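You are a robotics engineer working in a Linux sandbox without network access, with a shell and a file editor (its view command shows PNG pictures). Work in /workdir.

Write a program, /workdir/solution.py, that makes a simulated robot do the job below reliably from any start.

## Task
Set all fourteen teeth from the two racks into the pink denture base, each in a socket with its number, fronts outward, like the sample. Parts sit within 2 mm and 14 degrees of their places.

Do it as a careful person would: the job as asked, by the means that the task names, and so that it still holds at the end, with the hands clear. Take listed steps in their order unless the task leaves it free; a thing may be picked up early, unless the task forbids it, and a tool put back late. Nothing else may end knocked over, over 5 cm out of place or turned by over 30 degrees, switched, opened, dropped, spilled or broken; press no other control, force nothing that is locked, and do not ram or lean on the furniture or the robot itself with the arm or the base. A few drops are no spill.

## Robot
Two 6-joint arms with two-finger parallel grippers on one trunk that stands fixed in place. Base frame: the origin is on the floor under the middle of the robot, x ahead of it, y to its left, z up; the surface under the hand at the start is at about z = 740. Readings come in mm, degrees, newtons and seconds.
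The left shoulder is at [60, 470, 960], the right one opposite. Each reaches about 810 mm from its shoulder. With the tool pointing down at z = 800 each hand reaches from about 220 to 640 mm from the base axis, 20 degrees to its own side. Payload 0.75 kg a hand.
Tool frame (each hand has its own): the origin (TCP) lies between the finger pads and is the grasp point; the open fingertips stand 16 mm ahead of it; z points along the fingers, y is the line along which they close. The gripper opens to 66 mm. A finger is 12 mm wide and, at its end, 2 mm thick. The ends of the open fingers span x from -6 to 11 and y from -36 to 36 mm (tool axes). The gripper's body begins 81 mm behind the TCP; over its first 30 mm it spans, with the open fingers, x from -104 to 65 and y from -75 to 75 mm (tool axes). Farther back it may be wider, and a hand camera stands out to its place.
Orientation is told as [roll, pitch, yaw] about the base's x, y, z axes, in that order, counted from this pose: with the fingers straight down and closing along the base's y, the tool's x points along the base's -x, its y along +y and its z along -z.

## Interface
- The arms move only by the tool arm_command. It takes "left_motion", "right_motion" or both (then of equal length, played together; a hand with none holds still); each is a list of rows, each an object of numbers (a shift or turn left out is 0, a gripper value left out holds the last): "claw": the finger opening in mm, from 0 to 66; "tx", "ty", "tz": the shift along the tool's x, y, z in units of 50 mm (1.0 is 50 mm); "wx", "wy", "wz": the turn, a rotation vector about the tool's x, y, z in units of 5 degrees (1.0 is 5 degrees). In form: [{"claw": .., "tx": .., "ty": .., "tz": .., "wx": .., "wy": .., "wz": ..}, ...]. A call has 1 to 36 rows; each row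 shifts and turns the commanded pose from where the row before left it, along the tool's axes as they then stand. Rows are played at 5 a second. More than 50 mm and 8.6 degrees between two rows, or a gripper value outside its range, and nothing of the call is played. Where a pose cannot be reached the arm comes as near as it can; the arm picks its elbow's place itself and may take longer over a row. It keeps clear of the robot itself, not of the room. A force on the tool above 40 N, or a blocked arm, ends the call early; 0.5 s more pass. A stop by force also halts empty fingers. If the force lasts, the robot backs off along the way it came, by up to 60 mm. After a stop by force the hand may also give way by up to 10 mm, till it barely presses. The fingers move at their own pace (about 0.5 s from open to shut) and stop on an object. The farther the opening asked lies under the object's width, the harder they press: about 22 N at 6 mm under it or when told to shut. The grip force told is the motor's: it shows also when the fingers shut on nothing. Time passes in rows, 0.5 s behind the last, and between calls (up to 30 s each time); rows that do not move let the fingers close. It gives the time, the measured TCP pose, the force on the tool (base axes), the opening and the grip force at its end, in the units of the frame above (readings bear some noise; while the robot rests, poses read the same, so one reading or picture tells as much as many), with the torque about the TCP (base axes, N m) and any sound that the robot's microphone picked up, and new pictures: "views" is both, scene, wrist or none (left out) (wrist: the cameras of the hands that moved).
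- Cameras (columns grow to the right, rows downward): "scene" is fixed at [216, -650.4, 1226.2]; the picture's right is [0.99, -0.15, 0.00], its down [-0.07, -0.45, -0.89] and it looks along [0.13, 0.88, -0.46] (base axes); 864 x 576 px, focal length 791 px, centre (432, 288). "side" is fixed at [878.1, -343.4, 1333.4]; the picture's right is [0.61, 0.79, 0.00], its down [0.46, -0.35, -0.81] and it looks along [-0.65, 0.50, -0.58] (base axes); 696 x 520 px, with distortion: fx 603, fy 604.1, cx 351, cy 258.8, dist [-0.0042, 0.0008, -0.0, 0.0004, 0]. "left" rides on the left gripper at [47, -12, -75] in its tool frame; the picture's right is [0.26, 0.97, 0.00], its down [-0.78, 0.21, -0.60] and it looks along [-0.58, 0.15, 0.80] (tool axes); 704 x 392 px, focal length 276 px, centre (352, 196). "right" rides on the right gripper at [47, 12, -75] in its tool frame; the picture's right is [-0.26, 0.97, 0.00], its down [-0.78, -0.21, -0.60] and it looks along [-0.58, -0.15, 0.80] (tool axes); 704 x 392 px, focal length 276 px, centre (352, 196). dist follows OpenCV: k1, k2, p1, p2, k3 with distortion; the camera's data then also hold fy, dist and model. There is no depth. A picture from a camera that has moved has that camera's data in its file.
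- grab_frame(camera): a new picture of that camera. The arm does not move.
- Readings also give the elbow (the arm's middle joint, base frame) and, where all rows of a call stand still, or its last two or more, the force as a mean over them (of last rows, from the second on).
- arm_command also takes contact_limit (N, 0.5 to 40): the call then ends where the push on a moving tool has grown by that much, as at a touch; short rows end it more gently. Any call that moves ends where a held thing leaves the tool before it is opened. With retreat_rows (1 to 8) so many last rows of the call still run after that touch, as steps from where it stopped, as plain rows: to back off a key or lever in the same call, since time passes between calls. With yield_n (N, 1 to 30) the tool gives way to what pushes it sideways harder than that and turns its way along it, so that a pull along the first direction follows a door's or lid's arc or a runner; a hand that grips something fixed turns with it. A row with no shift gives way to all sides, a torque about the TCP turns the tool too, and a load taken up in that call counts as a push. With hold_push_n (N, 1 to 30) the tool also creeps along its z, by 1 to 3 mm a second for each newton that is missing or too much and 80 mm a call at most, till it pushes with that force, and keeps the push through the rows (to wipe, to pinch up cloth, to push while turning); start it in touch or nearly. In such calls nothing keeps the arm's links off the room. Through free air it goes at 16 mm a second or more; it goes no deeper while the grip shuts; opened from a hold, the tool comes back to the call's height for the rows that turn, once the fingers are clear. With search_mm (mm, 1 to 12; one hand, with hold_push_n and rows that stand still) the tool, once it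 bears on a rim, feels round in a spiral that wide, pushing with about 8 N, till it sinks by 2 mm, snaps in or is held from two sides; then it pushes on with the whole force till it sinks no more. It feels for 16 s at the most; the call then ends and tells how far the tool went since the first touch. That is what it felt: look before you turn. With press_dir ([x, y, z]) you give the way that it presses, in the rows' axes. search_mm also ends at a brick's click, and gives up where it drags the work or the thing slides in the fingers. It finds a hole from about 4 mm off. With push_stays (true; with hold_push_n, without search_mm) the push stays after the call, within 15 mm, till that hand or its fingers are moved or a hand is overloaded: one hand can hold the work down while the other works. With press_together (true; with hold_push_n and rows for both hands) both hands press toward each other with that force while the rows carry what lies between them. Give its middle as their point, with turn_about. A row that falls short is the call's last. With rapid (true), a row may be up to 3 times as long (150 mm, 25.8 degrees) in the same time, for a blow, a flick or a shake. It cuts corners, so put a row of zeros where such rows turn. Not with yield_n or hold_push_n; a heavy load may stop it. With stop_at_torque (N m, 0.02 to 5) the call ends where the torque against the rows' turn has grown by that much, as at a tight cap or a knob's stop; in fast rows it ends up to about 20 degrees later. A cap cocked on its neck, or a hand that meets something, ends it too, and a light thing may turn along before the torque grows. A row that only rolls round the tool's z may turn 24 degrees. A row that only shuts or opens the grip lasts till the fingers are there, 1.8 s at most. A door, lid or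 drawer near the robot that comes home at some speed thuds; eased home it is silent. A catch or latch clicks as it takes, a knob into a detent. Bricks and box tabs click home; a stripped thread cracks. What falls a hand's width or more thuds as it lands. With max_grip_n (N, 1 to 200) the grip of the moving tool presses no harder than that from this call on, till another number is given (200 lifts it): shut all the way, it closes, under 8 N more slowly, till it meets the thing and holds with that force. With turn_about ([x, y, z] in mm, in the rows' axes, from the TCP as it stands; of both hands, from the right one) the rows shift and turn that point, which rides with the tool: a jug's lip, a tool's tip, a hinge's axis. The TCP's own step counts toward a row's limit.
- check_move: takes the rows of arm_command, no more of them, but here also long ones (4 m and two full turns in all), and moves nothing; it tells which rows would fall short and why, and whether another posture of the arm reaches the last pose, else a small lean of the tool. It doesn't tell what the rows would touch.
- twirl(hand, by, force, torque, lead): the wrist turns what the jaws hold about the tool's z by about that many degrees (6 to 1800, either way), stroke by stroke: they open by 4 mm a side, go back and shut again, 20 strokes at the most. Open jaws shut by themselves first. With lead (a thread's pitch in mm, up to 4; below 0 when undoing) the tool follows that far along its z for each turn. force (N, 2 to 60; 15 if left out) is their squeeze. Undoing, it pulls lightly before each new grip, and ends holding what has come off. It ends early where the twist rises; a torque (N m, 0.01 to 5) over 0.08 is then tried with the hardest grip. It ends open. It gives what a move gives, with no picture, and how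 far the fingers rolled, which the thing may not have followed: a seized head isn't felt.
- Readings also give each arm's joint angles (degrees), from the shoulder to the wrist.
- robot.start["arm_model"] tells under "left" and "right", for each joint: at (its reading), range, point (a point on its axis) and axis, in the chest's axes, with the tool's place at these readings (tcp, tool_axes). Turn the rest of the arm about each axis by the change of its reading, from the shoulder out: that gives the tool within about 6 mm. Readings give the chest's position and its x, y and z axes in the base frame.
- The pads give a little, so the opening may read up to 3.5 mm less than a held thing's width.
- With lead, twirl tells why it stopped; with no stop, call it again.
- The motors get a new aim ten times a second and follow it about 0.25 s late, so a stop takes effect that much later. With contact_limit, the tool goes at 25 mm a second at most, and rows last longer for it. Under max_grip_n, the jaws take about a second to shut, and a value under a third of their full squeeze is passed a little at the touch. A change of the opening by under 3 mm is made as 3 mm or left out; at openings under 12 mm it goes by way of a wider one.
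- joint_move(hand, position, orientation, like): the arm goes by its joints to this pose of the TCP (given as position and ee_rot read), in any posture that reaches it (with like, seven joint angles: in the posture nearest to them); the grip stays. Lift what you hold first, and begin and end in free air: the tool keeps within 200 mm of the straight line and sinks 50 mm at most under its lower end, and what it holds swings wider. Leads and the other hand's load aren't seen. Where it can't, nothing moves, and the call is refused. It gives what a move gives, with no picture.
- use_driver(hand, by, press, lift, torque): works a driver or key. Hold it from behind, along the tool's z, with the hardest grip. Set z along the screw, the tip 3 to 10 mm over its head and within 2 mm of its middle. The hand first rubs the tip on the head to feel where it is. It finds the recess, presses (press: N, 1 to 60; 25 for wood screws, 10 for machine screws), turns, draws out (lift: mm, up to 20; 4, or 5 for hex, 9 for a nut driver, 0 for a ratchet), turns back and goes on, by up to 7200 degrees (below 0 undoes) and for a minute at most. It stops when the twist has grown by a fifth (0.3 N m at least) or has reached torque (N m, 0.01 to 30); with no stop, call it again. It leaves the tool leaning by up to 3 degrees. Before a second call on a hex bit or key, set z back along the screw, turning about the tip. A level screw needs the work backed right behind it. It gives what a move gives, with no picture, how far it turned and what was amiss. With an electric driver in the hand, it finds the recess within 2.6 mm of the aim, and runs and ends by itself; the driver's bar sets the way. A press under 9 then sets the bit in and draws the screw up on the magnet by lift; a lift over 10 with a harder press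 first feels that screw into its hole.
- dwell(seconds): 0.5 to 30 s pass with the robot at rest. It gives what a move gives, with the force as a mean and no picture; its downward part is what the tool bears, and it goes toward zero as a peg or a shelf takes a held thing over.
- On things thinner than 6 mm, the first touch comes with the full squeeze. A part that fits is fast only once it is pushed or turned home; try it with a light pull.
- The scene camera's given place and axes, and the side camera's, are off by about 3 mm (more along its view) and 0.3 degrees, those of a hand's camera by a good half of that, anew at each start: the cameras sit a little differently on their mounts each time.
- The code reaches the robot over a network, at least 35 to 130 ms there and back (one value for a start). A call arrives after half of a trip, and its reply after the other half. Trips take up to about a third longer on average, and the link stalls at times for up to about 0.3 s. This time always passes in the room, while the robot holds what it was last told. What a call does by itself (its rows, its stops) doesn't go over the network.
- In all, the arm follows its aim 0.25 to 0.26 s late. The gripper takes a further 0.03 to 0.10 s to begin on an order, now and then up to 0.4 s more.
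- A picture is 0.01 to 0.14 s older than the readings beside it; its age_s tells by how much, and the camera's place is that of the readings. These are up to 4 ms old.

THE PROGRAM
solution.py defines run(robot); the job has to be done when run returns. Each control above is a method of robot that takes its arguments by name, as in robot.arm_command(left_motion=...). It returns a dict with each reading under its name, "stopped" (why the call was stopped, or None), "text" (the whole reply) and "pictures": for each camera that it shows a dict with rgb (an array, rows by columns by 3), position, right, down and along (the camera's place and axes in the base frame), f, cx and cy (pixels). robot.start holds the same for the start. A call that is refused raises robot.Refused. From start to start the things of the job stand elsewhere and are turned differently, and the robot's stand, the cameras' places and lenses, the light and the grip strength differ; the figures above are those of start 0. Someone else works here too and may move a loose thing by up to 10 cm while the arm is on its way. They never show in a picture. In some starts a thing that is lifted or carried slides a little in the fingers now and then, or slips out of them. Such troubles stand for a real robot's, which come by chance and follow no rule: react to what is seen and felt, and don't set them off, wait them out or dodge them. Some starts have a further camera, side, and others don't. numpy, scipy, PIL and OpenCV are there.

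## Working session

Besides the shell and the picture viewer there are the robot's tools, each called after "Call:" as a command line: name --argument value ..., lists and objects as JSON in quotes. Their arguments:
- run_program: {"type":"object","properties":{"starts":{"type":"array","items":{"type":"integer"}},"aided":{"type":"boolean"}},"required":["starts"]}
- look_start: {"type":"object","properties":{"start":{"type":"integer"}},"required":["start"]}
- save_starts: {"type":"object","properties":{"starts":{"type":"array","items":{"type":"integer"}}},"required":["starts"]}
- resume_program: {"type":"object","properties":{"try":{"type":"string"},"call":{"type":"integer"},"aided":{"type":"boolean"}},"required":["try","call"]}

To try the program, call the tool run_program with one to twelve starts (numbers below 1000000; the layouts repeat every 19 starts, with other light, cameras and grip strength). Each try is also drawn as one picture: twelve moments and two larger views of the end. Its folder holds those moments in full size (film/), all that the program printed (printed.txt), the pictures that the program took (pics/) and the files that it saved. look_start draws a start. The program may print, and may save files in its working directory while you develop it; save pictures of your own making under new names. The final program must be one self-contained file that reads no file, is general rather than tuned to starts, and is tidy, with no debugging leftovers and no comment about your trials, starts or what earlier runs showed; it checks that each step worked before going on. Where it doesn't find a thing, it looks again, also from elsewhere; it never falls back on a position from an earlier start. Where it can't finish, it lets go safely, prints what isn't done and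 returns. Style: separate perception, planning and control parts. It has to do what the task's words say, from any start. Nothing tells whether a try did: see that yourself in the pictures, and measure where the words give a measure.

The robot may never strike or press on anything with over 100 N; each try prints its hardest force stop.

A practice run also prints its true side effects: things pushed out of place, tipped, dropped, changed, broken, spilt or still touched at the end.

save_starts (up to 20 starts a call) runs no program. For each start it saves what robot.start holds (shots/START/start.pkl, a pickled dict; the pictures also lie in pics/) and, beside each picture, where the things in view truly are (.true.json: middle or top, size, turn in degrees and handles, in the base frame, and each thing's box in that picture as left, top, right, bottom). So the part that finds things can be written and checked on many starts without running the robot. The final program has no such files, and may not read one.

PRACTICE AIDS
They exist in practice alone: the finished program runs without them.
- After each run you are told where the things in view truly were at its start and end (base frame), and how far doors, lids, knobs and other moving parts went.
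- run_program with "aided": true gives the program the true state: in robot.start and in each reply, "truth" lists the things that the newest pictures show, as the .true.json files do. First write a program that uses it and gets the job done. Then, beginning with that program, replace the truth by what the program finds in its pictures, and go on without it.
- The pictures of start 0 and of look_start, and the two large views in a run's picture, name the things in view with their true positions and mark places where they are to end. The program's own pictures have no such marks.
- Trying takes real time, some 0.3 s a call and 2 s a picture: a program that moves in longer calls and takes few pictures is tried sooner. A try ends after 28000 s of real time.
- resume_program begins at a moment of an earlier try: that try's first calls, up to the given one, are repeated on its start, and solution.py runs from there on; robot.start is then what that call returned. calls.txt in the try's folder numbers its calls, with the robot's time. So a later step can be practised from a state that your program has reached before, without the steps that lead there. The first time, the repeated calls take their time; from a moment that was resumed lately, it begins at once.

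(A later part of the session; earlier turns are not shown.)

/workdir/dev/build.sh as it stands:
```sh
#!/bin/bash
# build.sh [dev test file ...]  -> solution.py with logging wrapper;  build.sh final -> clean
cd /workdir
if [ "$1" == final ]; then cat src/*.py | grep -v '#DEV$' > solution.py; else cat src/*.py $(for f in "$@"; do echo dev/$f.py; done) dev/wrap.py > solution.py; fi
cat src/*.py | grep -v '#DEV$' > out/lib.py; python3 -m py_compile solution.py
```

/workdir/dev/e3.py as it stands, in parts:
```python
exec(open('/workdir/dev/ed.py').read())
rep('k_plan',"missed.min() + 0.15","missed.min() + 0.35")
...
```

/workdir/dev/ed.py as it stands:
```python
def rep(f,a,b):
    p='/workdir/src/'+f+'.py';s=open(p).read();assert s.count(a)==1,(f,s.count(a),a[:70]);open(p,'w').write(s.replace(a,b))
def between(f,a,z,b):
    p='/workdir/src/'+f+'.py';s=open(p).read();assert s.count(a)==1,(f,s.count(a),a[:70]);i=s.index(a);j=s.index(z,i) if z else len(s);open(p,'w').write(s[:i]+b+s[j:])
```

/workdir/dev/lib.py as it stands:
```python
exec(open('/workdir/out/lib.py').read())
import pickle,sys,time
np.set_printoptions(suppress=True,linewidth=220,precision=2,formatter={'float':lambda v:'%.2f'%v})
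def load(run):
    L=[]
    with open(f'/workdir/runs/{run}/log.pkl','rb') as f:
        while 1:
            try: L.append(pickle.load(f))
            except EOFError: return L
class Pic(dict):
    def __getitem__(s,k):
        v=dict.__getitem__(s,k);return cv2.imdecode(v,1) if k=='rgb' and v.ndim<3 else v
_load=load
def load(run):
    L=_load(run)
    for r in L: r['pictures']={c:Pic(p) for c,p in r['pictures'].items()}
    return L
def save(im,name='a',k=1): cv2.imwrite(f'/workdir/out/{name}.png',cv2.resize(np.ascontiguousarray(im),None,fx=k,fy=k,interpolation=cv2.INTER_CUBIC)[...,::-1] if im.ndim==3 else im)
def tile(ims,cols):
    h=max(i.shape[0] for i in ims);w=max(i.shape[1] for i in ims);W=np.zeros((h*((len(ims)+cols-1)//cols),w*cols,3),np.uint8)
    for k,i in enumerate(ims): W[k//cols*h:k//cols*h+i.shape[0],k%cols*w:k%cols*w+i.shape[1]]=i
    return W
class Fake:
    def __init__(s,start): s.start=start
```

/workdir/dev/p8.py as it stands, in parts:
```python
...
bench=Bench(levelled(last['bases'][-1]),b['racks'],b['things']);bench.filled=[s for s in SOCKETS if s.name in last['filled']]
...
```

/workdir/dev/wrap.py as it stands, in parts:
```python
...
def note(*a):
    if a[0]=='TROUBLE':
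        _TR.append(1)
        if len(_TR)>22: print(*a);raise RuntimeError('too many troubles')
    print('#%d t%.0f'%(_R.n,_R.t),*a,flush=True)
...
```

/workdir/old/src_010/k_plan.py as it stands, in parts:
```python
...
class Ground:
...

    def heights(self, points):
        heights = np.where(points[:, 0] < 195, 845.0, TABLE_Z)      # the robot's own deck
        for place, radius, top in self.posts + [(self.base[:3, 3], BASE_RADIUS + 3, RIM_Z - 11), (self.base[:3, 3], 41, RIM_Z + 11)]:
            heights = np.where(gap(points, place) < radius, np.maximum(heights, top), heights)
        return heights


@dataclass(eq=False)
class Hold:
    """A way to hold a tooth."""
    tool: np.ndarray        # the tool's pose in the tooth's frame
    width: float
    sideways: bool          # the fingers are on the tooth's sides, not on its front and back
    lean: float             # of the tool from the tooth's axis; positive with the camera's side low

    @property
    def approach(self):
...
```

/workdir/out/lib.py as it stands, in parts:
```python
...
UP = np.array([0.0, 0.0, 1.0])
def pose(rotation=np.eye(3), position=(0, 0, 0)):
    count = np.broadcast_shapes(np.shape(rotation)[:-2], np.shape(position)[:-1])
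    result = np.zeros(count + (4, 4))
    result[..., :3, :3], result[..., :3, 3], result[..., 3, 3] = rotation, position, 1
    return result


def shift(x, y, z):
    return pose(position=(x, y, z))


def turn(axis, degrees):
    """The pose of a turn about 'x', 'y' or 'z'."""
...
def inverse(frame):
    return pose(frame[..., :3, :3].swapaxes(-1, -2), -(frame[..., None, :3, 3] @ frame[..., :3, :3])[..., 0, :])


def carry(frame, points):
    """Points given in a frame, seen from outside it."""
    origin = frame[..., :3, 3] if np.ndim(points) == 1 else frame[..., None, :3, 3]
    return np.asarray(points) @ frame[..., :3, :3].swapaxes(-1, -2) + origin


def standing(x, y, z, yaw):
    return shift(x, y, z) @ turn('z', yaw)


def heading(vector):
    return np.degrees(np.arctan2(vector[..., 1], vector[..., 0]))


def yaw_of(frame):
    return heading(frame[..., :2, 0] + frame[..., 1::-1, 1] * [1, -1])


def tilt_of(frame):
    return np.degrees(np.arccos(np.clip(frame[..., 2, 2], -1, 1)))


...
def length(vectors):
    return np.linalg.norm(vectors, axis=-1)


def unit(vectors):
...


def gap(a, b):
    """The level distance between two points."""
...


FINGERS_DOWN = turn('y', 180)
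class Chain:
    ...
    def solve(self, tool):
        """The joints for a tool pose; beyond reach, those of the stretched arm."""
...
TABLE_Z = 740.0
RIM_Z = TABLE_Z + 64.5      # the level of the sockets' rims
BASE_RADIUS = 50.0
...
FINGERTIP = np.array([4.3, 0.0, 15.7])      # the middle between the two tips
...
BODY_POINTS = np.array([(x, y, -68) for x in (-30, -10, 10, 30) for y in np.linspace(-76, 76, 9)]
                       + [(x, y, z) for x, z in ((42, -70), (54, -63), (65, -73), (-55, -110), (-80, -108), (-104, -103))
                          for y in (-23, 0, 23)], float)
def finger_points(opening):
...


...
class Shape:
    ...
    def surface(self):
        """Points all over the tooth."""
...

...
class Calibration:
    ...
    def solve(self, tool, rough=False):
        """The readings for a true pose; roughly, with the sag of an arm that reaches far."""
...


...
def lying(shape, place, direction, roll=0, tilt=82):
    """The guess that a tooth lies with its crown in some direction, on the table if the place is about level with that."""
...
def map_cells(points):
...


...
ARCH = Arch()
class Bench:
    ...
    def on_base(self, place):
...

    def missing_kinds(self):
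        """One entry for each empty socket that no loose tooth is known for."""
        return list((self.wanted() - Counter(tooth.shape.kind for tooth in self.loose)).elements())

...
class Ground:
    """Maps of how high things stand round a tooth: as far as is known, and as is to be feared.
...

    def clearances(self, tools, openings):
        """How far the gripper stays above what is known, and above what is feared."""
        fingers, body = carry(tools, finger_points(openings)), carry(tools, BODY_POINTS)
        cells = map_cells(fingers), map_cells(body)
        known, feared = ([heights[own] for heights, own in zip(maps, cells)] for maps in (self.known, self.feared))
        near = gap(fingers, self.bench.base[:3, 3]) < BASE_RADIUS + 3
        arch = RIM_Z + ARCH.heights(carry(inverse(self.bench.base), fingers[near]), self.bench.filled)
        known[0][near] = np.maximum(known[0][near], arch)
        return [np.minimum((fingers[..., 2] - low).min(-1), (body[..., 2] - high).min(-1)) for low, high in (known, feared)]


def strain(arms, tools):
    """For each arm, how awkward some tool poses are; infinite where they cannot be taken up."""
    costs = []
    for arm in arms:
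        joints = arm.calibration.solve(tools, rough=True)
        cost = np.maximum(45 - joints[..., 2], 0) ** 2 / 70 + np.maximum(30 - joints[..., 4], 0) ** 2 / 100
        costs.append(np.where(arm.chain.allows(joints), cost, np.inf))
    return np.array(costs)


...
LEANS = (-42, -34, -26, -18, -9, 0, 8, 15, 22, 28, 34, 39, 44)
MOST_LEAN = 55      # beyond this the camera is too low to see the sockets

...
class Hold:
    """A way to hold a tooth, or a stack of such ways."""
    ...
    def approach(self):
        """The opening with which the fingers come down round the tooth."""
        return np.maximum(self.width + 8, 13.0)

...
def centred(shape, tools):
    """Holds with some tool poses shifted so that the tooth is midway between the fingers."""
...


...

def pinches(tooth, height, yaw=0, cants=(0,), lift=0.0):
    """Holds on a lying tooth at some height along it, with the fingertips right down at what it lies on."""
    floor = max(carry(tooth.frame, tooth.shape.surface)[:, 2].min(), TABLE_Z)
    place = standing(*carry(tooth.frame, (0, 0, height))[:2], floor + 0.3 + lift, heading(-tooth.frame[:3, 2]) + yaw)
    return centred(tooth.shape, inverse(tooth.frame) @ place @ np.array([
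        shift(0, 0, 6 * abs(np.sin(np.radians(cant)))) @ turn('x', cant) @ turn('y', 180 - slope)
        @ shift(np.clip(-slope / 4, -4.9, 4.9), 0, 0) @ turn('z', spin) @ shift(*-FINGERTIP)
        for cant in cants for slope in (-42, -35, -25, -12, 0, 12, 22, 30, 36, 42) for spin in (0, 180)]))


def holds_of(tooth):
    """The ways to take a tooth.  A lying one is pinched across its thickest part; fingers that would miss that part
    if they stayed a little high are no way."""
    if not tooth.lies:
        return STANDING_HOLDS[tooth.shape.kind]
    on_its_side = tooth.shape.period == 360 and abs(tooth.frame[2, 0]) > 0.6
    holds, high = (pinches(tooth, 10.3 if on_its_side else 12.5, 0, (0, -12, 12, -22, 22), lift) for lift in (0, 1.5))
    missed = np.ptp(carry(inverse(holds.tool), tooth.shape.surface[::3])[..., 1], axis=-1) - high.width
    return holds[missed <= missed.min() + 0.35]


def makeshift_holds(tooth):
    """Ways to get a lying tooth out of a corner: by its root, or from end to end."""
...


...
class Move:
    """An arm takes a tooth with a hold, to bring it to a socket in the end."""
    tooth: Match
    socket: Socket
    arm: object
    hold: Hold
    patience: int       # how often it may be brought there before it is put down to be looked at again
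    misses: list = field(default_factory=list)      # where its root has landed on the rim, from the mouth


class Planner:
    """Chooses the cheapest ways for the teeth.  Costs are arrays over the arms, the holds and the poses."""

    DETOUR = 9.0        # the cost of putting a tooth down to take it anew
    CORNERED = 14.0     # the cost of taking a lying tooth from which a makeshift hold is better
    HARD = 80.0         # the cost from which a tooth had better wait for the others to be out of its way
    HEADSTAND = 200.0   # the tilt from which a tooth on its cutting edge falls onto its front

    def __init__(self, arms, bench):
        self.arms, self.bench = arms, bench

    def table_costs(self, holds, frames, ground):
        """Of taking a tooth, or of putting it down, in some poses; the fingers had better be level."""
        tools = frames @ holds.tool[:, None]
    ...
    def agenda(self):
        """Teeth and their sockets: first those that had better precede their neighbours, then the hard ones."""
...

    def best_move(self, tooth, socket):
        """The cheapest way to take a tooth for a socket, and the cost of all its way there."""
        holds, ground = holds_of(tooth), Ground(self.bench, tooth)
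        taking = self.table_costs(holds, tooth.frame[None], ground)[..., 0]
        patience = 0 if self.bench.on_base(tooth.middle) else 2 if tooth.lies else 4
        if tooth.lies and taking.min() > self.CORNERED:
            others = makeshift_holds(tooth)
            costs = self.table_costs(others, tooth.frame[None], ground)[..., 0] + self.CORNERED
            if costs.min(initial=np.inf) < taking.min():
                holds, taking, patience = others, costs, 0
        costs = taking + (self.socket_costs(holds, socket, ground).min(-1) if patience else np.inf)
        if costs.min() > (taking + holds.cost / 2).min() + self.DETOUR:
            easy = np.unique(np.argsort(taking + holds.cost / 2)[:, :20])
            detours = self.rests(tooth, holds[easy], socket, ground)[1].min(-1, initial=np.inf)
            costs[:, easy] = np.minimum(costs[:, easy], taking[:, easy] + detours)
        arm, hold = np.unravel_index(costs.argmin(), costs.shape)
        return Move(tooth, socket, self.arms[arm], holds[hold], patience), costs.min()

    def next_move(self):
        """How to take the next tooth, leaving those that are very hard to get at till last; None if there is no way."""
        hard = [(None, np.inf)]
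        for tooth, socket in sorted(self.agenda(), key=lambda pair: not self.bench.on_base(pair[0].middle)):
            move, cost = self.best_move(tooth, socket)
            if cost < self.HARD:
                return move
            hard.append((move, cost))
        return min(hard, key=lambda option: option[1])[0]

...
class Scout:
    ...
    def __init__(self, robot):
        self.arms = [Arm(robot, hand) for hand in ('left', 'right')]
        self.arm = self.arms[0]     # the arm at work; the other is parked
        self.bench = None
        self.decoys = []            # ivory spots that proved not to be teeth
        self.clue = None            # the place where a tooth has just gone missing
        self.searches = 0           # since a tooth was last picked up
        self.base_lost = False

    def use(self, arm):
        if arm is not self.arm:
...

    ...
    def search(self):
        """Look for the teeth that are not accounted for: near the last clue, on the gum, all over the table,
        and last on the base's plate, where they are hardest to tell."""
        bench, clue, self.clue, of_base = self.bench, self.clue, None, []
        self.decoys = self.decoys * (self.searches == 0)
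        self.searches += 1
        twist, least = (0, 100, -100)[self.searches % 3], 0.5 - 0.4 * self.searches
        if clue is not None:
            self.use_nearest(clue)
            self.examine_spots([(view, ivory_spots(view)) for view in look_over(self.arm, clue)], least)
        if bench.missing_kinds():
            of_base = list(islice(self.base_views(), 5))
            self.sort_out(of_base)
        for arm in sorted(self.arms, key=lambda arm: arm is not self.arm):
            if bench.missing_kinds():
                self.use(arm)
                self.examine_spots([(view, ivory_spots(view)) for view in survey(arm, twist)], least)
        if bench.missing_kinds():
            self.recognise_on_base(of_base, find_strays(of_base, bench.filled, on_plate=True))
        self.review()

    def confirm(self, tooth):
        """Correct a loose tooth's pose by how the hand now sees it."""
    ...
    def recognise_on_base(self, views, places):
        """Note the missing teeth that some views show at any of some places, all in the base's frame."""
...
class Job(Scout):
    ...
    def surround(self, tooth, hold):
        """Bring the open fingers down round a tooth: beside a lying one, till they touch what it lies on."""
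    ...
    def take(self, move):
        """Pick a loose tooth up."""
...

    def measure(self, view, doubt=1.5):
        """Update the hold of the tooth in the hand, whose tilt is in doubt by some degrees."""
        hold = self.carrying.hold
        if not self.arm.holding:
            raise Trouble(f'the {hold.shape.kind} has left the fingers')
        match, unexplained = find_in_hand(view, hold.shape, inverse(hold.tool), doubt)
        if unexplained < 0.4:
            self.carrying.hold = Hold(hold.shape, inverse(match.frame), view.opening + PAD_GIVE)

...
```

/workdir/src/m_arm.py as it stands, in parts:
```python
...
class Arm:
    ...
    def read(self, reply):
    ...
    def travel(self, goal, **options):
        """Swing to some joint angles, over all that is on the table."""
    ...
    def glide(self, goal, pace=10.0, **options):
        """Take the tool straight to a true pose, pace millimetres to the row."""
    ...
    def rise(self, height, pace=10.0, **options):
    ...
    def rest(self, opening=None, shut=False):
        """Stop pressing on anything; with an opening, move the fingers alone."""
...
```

View /workdir/out/a.png

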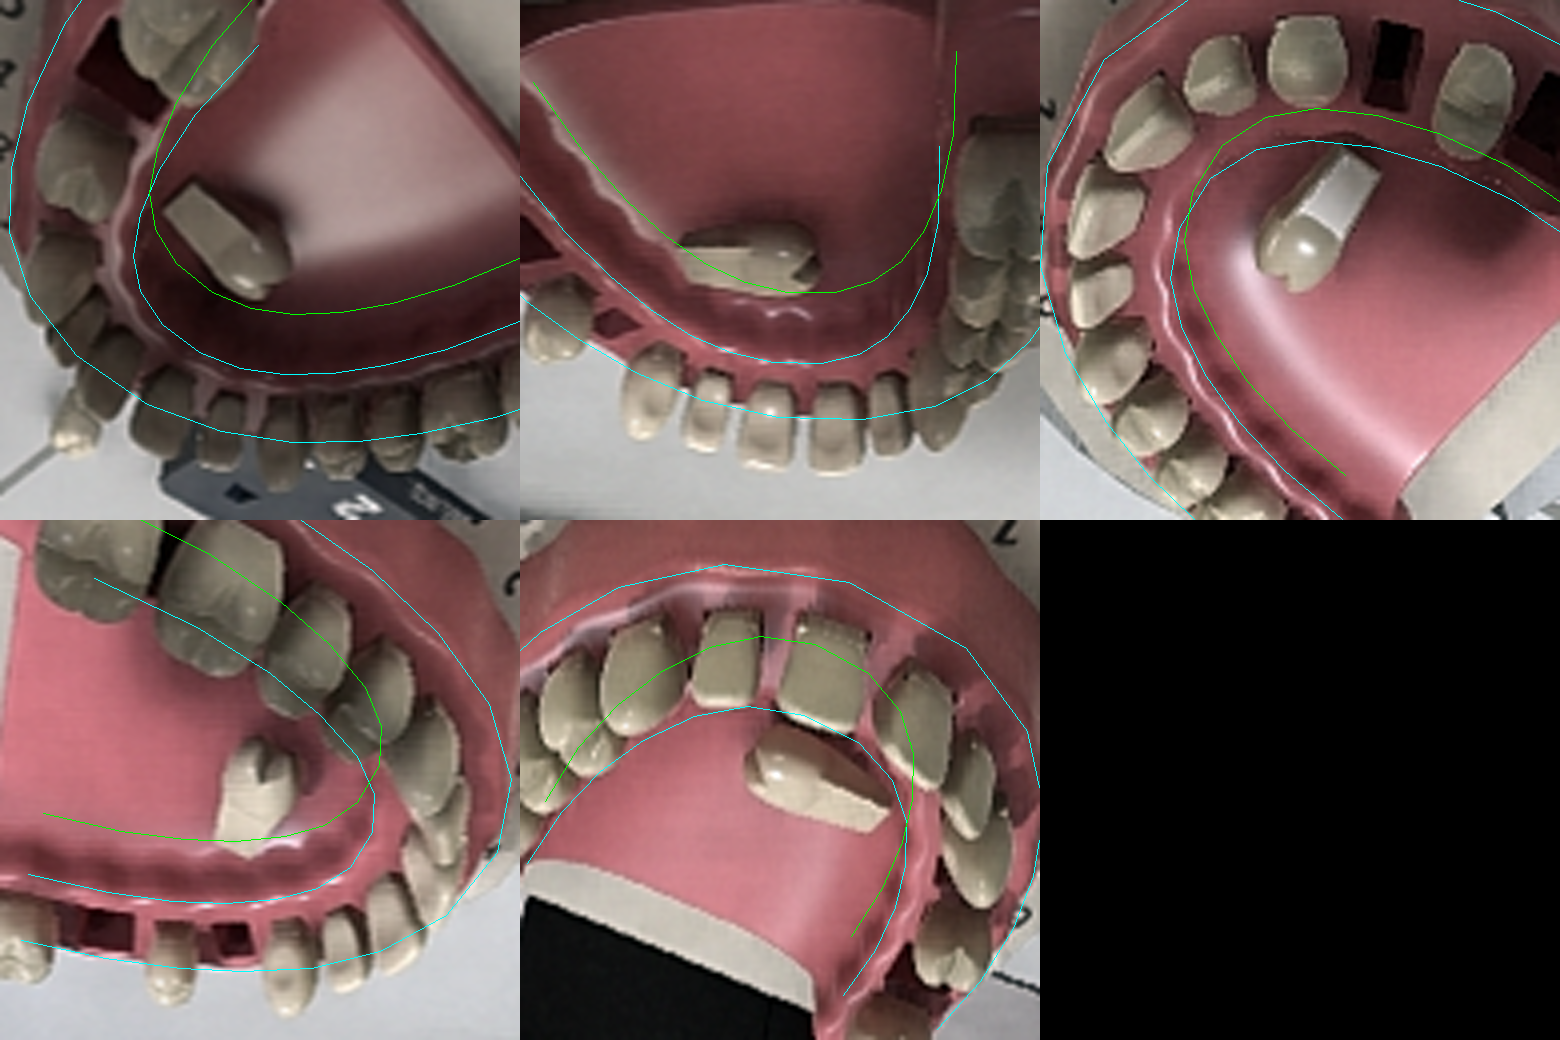

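```bash
cd /workdir; export OMP_NUM_THREADS=1; python3 - <<'E'
exec(open('/workdir/dev/ed.py').read())
between('k_plan','    def clearances(self, tools, openings):','def strain(','''    def heights(self, points):
        """How high what is known stands under some points."""
        heights, near = self.known[0][map_cells(points)], gap(points, self.bench.base[:3, 3]) < BASE_RADIUS + 3
        arch = RIM_Z + ARCH.heights(carry(inverse(self.bench.base), points[near]), self.bench.filled)
        heights[near] = np.maximum(heights[near], arch)
        return heights

    def clearances(self, tools, openings):
        """How far the gripper stays above what is known, and above what is feared."""
        fingers, body = carry(tools, finger_points(openings)), carry(tools, BODY_POINTS)
        cells = map_cells(body)
        return [np.minimum((fingers[..., 2] - low).min(-1), (body[..., 2] - high[cells]).min(-1)) for low, high in
                ((self.heights(fingers), self.known[1]), (self.feared[0][map_cells(fingers)], self.feared[1]))]


''')
rep('k_plan','''        """The opening with which the fingers come down round the tooth."""
        return np.maximum(self.width + 8, 13.0)''','''        """The opening with which the fingers come down round the tooth; those that only rake it stay shut."""
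        return np.maximum(self.width + 8, 13.0) * (self.width > 0)''')
between('k_plan','def pinches(','def holds_of(','''def tips_down(tooth, place, yaw, cants, lift):
    """Tool poses, in a lying tooth's frame, with the fingertips at a place and just over what the tooth lies on."""
    floor = max(carry(tooth.frame, tooth.shape.surface)[:, 2].min(), TABLE_Z)
    return inverse(tooth.frame) @ standing(*place[:2], floor + 0.3 + lift, yaw) @ np.array([
        shift(0, 0, 6 * abs(np.sin(np.radians(cant)))) @ turn('x', cant) @ turn('y', 180 - slope)
        @ shift(np.clip(-slope / 4, -4.9, 4.9), 0, 0) @ turn('z', spin) @ shift(*-FINGERTIP)
        for cant in cants for slope in (-42, -35, -25, -12, 0, 12, 22, 30, 36, 42) for spin in (0, 180)])


def pinches(tooth, height, yaw=0, cants=(0,), lift=0.0):
    """Holds on a lying tooth at some height along it."""
    place = carry(tooth.frame, (0, 0, height))
    return centred(tooth.shape, tips_down(tooth, place, heading(-tooth.frame[:3, 2]) + yaw, cants, lift))


def rakes(tooth, way):
    """Ways to put the shut fingers behind a lying tooth, to pull it some way."""
    frame = standing(*carry(tooth.frame, (0, 0, 9)), heading(way))
    ahead, beside, _ = carry(inverse(frame) @ tooth.frame, tooth.shape.surface).T
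    tools = tips_down(tooth, carry(frame, (ahead[np.abs(beside) < 5].min() - 2.5, 0, 0)), heading(way) - 90, (0, -12, -24), 1.5)
    return Hold(tooth.shape, tools, np.zeros(len(tools)))


''')
rep('k_plan','''    misses: list = field(default_factory=list)      # where its root has landed on the rim, from the mouth
''','''    misses: list = field(default_factory=list)      # where its root has landed on the rim, from the mouth
    way: np.ndarray = None      # where the tooth is only to be pulled out of a corner, by how much
''')
rep('k_plan','''    HARD = 80.0 ''','''    TRAPPED = 22.0      # the cost of taking a lying tooth from which it is better pulled into the open
    HARD = 80.0 ''')
rep('k_plan','''    def best_move(self, tooth, socket):
        """The cheapest way to take a tooth for a socket, and the cost of all its way there."""
        holds, ground = holds_of(tooth), Ground(self.bench, tooth)
        taking = self.table_costs(holds, tooth.frame[None], ground)[..., 0]
        patience = 0 if self.bench.on_base(tooth.middle) else 2 if tooth.lies else 4
        if tooth.lies and taking.min() > self.CORNERED:
            others = makeshift_holds(tooth)
            costs = self.table_costs(others, tooth.frame[None], ground)[..., 0] + self.CORNERED
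            if costs.min(initial=np.inf) < taking.min():
                holds, taking, patience = others, costs, 0
''','''    def best_pull(self, tooth, socket, ground):
        """The best way to pull a lying tooth to where it can be taken, and its cost."""
        ways, options = carry(turn('z', np.arange(0, 360, 20)), (RAKE_LENGTH, 0, 0)), []
        frames = pose(position=ways) @ tooth.frame
        taking = self.table_costs(holds_of(tooth), frames, ground).min((0, 1))
        for way, frame, after in zip(ways, frames, np.minimum(taking, 40)):
            holds, swept = rakes(tooth, way), carry(frame, tooth.shape.surface[::5]) - np.outer((0, 0.6), way)[:, None]
            costs = self.table_costs(holds, np.array([tooth.frame, frame]), ground).max(-1) + after
            costs += 5 * max((ground.heights(swept) - swept[..., 2]).max() - 2, 0)
            costs += self.bench.on_base(tooth.middle) * gap(tooth.middle + way, self.bench.base[:3, 3]) / 10
            arm, hold = np.unravel_index(costs.argmin(), costs.shape)
            options.append((Move(tooth, socket, self.arms[arm], holds[hold], 0, way=way), costs.min()))
        return min(options, key=lambda option: option[1])

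    def best_move(self, tooth, socket):
        """The cheapest way to take a tooth for a socket, and the cost of all its way there."""
        holds, ground = holds_of(tooth), Ground(self.bench, tooth)
        taking = self.table_costs(holds, tooth.frame[None], ground)[..., 0]
        patience = 0 if self.bench.on_base(tooth.middle) else 2 if tooth.lies else 4
        if tooth.lies and taking.min() > self.CORNERED:
            others = makeshift_holds(tooth)
            costs = self.table_costs(others, tooth.frame[None], ground)[..., 0] + self.CORNERED
            if costs.min(initial=np.inf) < taking.min():
                holds, taking, patience = others, costs, 0
        doubt = 4 * self.bench.failures_at(tooth.middle)
        if tooth.lies and taking.min() + doubt > self.TRAPPED:
            move, cost = self.best_pull(tooth, socket, ground)
            if cost < taking.min() + doubt:
                return move, cost + 2 * self.DETOUR
''')
rep('k_plan','''        for tooth, socket in sorted(self.agenda(), key=lambda pair: not self.bench.on_base(pair[0].middle)):
            move, cost = self.best_move(tooth, socket)
            if cost < self.HARD:
                return move
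''','''        for tooth, socket in sorted(self.agenda(), key=lambda pair: not self.bench.on_base(pair[0].middle)):
            move, cost = self.best_move(tooth, socket)
            if cost + 10 * self.bench.failures_at(tooth.middle) < self.HARD:
                return move
''')
rep('k_plan','''    def missing_kinds(self):''','''    def failures_at(self, place):
        return sum(length(carry(tool, FINGERTIP) - place) < 12 for tool in self.failures)

    def missing_kinds(self):''')
rep('k_plan','''MOST_LEAN = 55 ''','''RAKE_LENGTH = 14.0  # how far a cornered tooth is pulled
MOST_LEAN = 55 ''')
rep('p_job','''    def measure(self, view, doubt=1.5):''','''    def pull(self, move):
        """Rake a lying tooth out of a corner with the shut fingers; it then has to be looked for again."""
        arm, tooth, hold = move.arm, move.tooth, move.hold
        note('----- PULL', tooth.shape.kind, tooth.middle, 'by', move.way, arm.hand, 'tilt %.0f' % tilt_of(tooth.frame @ hold.tool @ FINGERS_DOWN))  #DEV
        self.use(arm)
        self.bench.failures.append(tooth.frame @ hold.tool)
        arm.travel(arm.calibration.solve(shift(0, 0, 45) @ tooth.frame @ hold.tool), opening=26)
        arm.glide(shift(0, 0, 30) @ tooth.frame @ hold.tool, 12, look=True)
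        self.confirm(tooth)
        arm.rest(0)
        self.surround(tooth, hold)
        self.bench.loose.remove(tooth)
        arm.glide(shift(*(1 + 2 / RAKE_LENGTH) * move.way) @ arm.tool, 3)
        note('pulled', carry(arm.tool, FINGERTIP), arm.force)  #DEV
        arm.glide(shift(*6 * UP - 3 * unit(move.way)) @ arm.tool, 4)
        arm.rise(34)
        self.clue = tooth.middle + move.way

    def measure(self, view, doubt=1.5):''')
rep('p_job','''            self.clue = None
            self.take(move)
''','''            self.clue = None
            (self.take if move.way is None else self.pull)(move)
''')
rep('p_job','''        if bench.missing_kinds():
            self.recognise_on_base(of_base,''','''        if bench.missing_kinds() and not bench.loose:
            self.recognise_on_base(of_base,''')
rep('p_job','''        and last on the base's plate, where they are hardest to tell."""''','''        and, when no other tooth is left to set, on the base's plate, where they are hardest to tell."""''')
E
dev/build.sh; cat > dev/p9.py <<'E'
exec(open('/workdir/dev/p8.py').read())
def show(tooth,tag):
    bench.loose=[tooth];t=time.time();m=P.next_move();B=inverse(bench.base)
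    if m is None: print(tag,None);return
    T=tooth.frame@m.hold.tool;g=Ground(bench,tooth);kn=g.clearances(T[None],np.array([m.hold.approach]))[0][0]
    print(tag,'PULL %s'%(B[:3,:3]@m.way) if m.way is not None else 'take w %.1f'%m.hold.width,m.arm.hand,'tilt %.0f cant %.0f clear %.1f'%(tilt_of(T@FINGERS_DOWN),np.degrees(np.arcsin(T[2,1])),kn),'tip',carry(B@T,FINGERTIP),'%.0fs'%(time.time()-t),flush=True)
show(tooth,'logged')
sh=tooth.shape
def lay(x,y,d,z):
    m=lying(sh,carry(bench.base,(x,y,0)),yaw_of(bench.base)+d,0,85);m.expected=shift(0,0,z-carry(m.frame,sh.surface)[:,2].min())@m.expected;return m
for x,y,d in((0,-12,0),(0,-12,-90),(0,-6,90),(-13,5,90),(13,0,-100),(12,12,0),(0,8,0),(0,3,40),(15,16,90)): show(lay(x,y,d,RIM_Z-9.4),'palate %d %d %d'%(x,y,d))
for x,y,d in((0,-56,0),(0,-56,90),(56,0,90),(-56,0,90),(0,-61,-90),(0,-62,0),(0,-68,0)): show(lay(x,y,d,TABLE_Z),'foot %d %d %d'%(x,y,d))
for x,y,d in((0,-38,0),(38,0,90),(0,30,0)): show(lay(x,y,d,RIM_Z-18),'plate %d %d %d'%(x,y,d))
E
python3 dev/p9.py 017_start21 481 x
```

```text
logged PULL [-1.3 13.9  0. ] right tilt 25 cant -12 clear -0.5 tip [  2.2 -13.1  -4.3] 0s
palate 0 -12 0 PULL [-1.3 13.9  0. ] left tilt 12 cant -0 clear -8.2 tip [  2.6 -18.5  -7. ] 0s
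palate 0 -12 -90 take w 7.5 left tilt 0 cant 0 clear 0.4 tip [-0.  -5.  -9.1] 1s
palate 0 -6 90 take w 8.2 left tilt 42 cant -0 clear 0.4 tip [-0.  -7.2 -5.8] 1s
palate -13 5 90 PULL [12.7 -5.9  0. ] left tilt 0 cant -0 clear -7.6 tip [-20.2   7.3  -7.6] 0s
palate 13 0 -100 PULL [-1.3 13.9  0. ] left tilt 28 cant 12 clear -8.5 tip [ 9.6 -8.2 -4.3] 0s
palate 12 12 0 take w 6.1 left tilt 30 cant 0 clear 0.3 tip [ 0.8 12.  -6.7] 1s
palate 0 8 0 take w 8.2 left tilt 30 cant 0 clear 0.4 tip [-1.8  8.  -6.6] 1s
palate 0 3 40 take w 8.2 left tilt 22 cant 0 clear 0.4 tip [-1.6  1.7 -7.3] 1s
palate 15 16 90 PULL [ -8.  -11.5   0. ] left tilt 22 cant -0 clear -7.6 tip [16.4 25.  -5.8] 0s
foot 0 -56 0 None
foot 0 -56 90 None
foot 56 0 90 None
foot -56 0 90 None
foot 0 -61 -90 take w 8.3 left tilt 17 cant -12 clear -0.8 tip [ -0.2 -60.6 -62.3] 1s
foot 0 -62 0 PULL [  1.3 -13.9   0. ] left tilt 38 cant -24 clear 3.6 tip [ -5.7 -57.  -58. ] 0s
foot 0 -68 0 take w 15.6 left tilt 0 cant 0 clear 0.3 tip [ -2.3 -68.  -64.2] 1s
plate 0 -38 0 take w 15.6 left tilt 0 cant -0 clear -8.2 tip [ -2.3 -38.  -17.7] 1s
plate 38 0 90 PULL [ 3.6 13.5  0. ] left tilt 12 cant 0 clear -7.5 tip [ 37.8 -13.2 -15.6] 0s
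plate 0 30 0 take w 8.2 left tilt 30 cant 0 clear -8.3 tip [ -1.8  30.  -15.3] 1s
```

```bash
cd /workdir; wc -l src/*.py; ls dev | head -100; cat dev/build.sh; ls runs | tail -20
```

```text
   159 src/a_head.py
    96 src/b_parts.py
   117 src/bb_teeth.py
   232 src/c_view.py
   187 src/d_base.py
    80 src/e_spot.py
   355 src/f_fit.py
   112 src/f_seat.py
    48 src/g_table.py
   546 src/k_plan.py
   211 src/m_arm.py
   126 src/n_survey.py
   490 src/p_job.py
  2759 total
a1.py
a10.py
a11.py
a2.py
a3.py
a4.py
a5.py
a6.py
a7.py
a8.py
a9.py
a9b.py
arm.py
b1.py
b2.py
b3.py
b4.py
b5.py
b6.py
b7.py
base.py
bb_teeth_fit.py
bs.py
build.sh
c1.py
c2.py
c3.py
closeinst_off.py
d1.py
d2.py
d3.py
d4.py
d5.py
d6.py
d7.py
d8.py
d9.py
e1.py
e2.py
e3.py
e4.py
e5.py
e6.py
ed.py
f1.py
f2.py
f3.py
f4.py
f5.py
f6.py
f7.py
f8.py
f9.py
f_fit_old.py
fitshape.py
g1.py
g2.py
g3.py
g4.py
g5.py
g6.py
h1.py
h10.py
h11.py
h12.py
h2.py
h3.py
h4.py
h5.py
h6.py
h7.py
h8.py
h9.py
i1.py
i2.py
i3.py
i4.py
i5.py
i6.py
insp.py
j1.py
j10.py
j11.py
j12.py
j13.py
j14.py
j15.py
j2.py
j3.py
j4.py
j5.py
j6.py
j7.py
j8.py
j9.py
k1.py
k2.py
k3.py
k4.py
k5.py
#!/bin/bash
# build.sh [dev test file ...]  -> solution.py with logging wrapper;  build.sh final -> clean
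cd /workdir
if [ "$1" == final ]; then cat src/*.py | grep -v '#DEV$' > solution.py; else cat src/*.py $(for f in "$@"; do echo dev/$f.py; done) dev/wrap.py > solution.py; fi
cat src/*.py | grep -v '#DEV$' > out/lib.py; python3 -m py_compile solution.py
014_start5
014_start9
015_start10
015_start12
015_start13
015_start3
015_start8
015_start9
016_start12
016_start1901
016_start1906
016_start3
016_start3802
016_start3807
017_start20
017_start21
017_start23
017_start31
017_start33
017_start34
```

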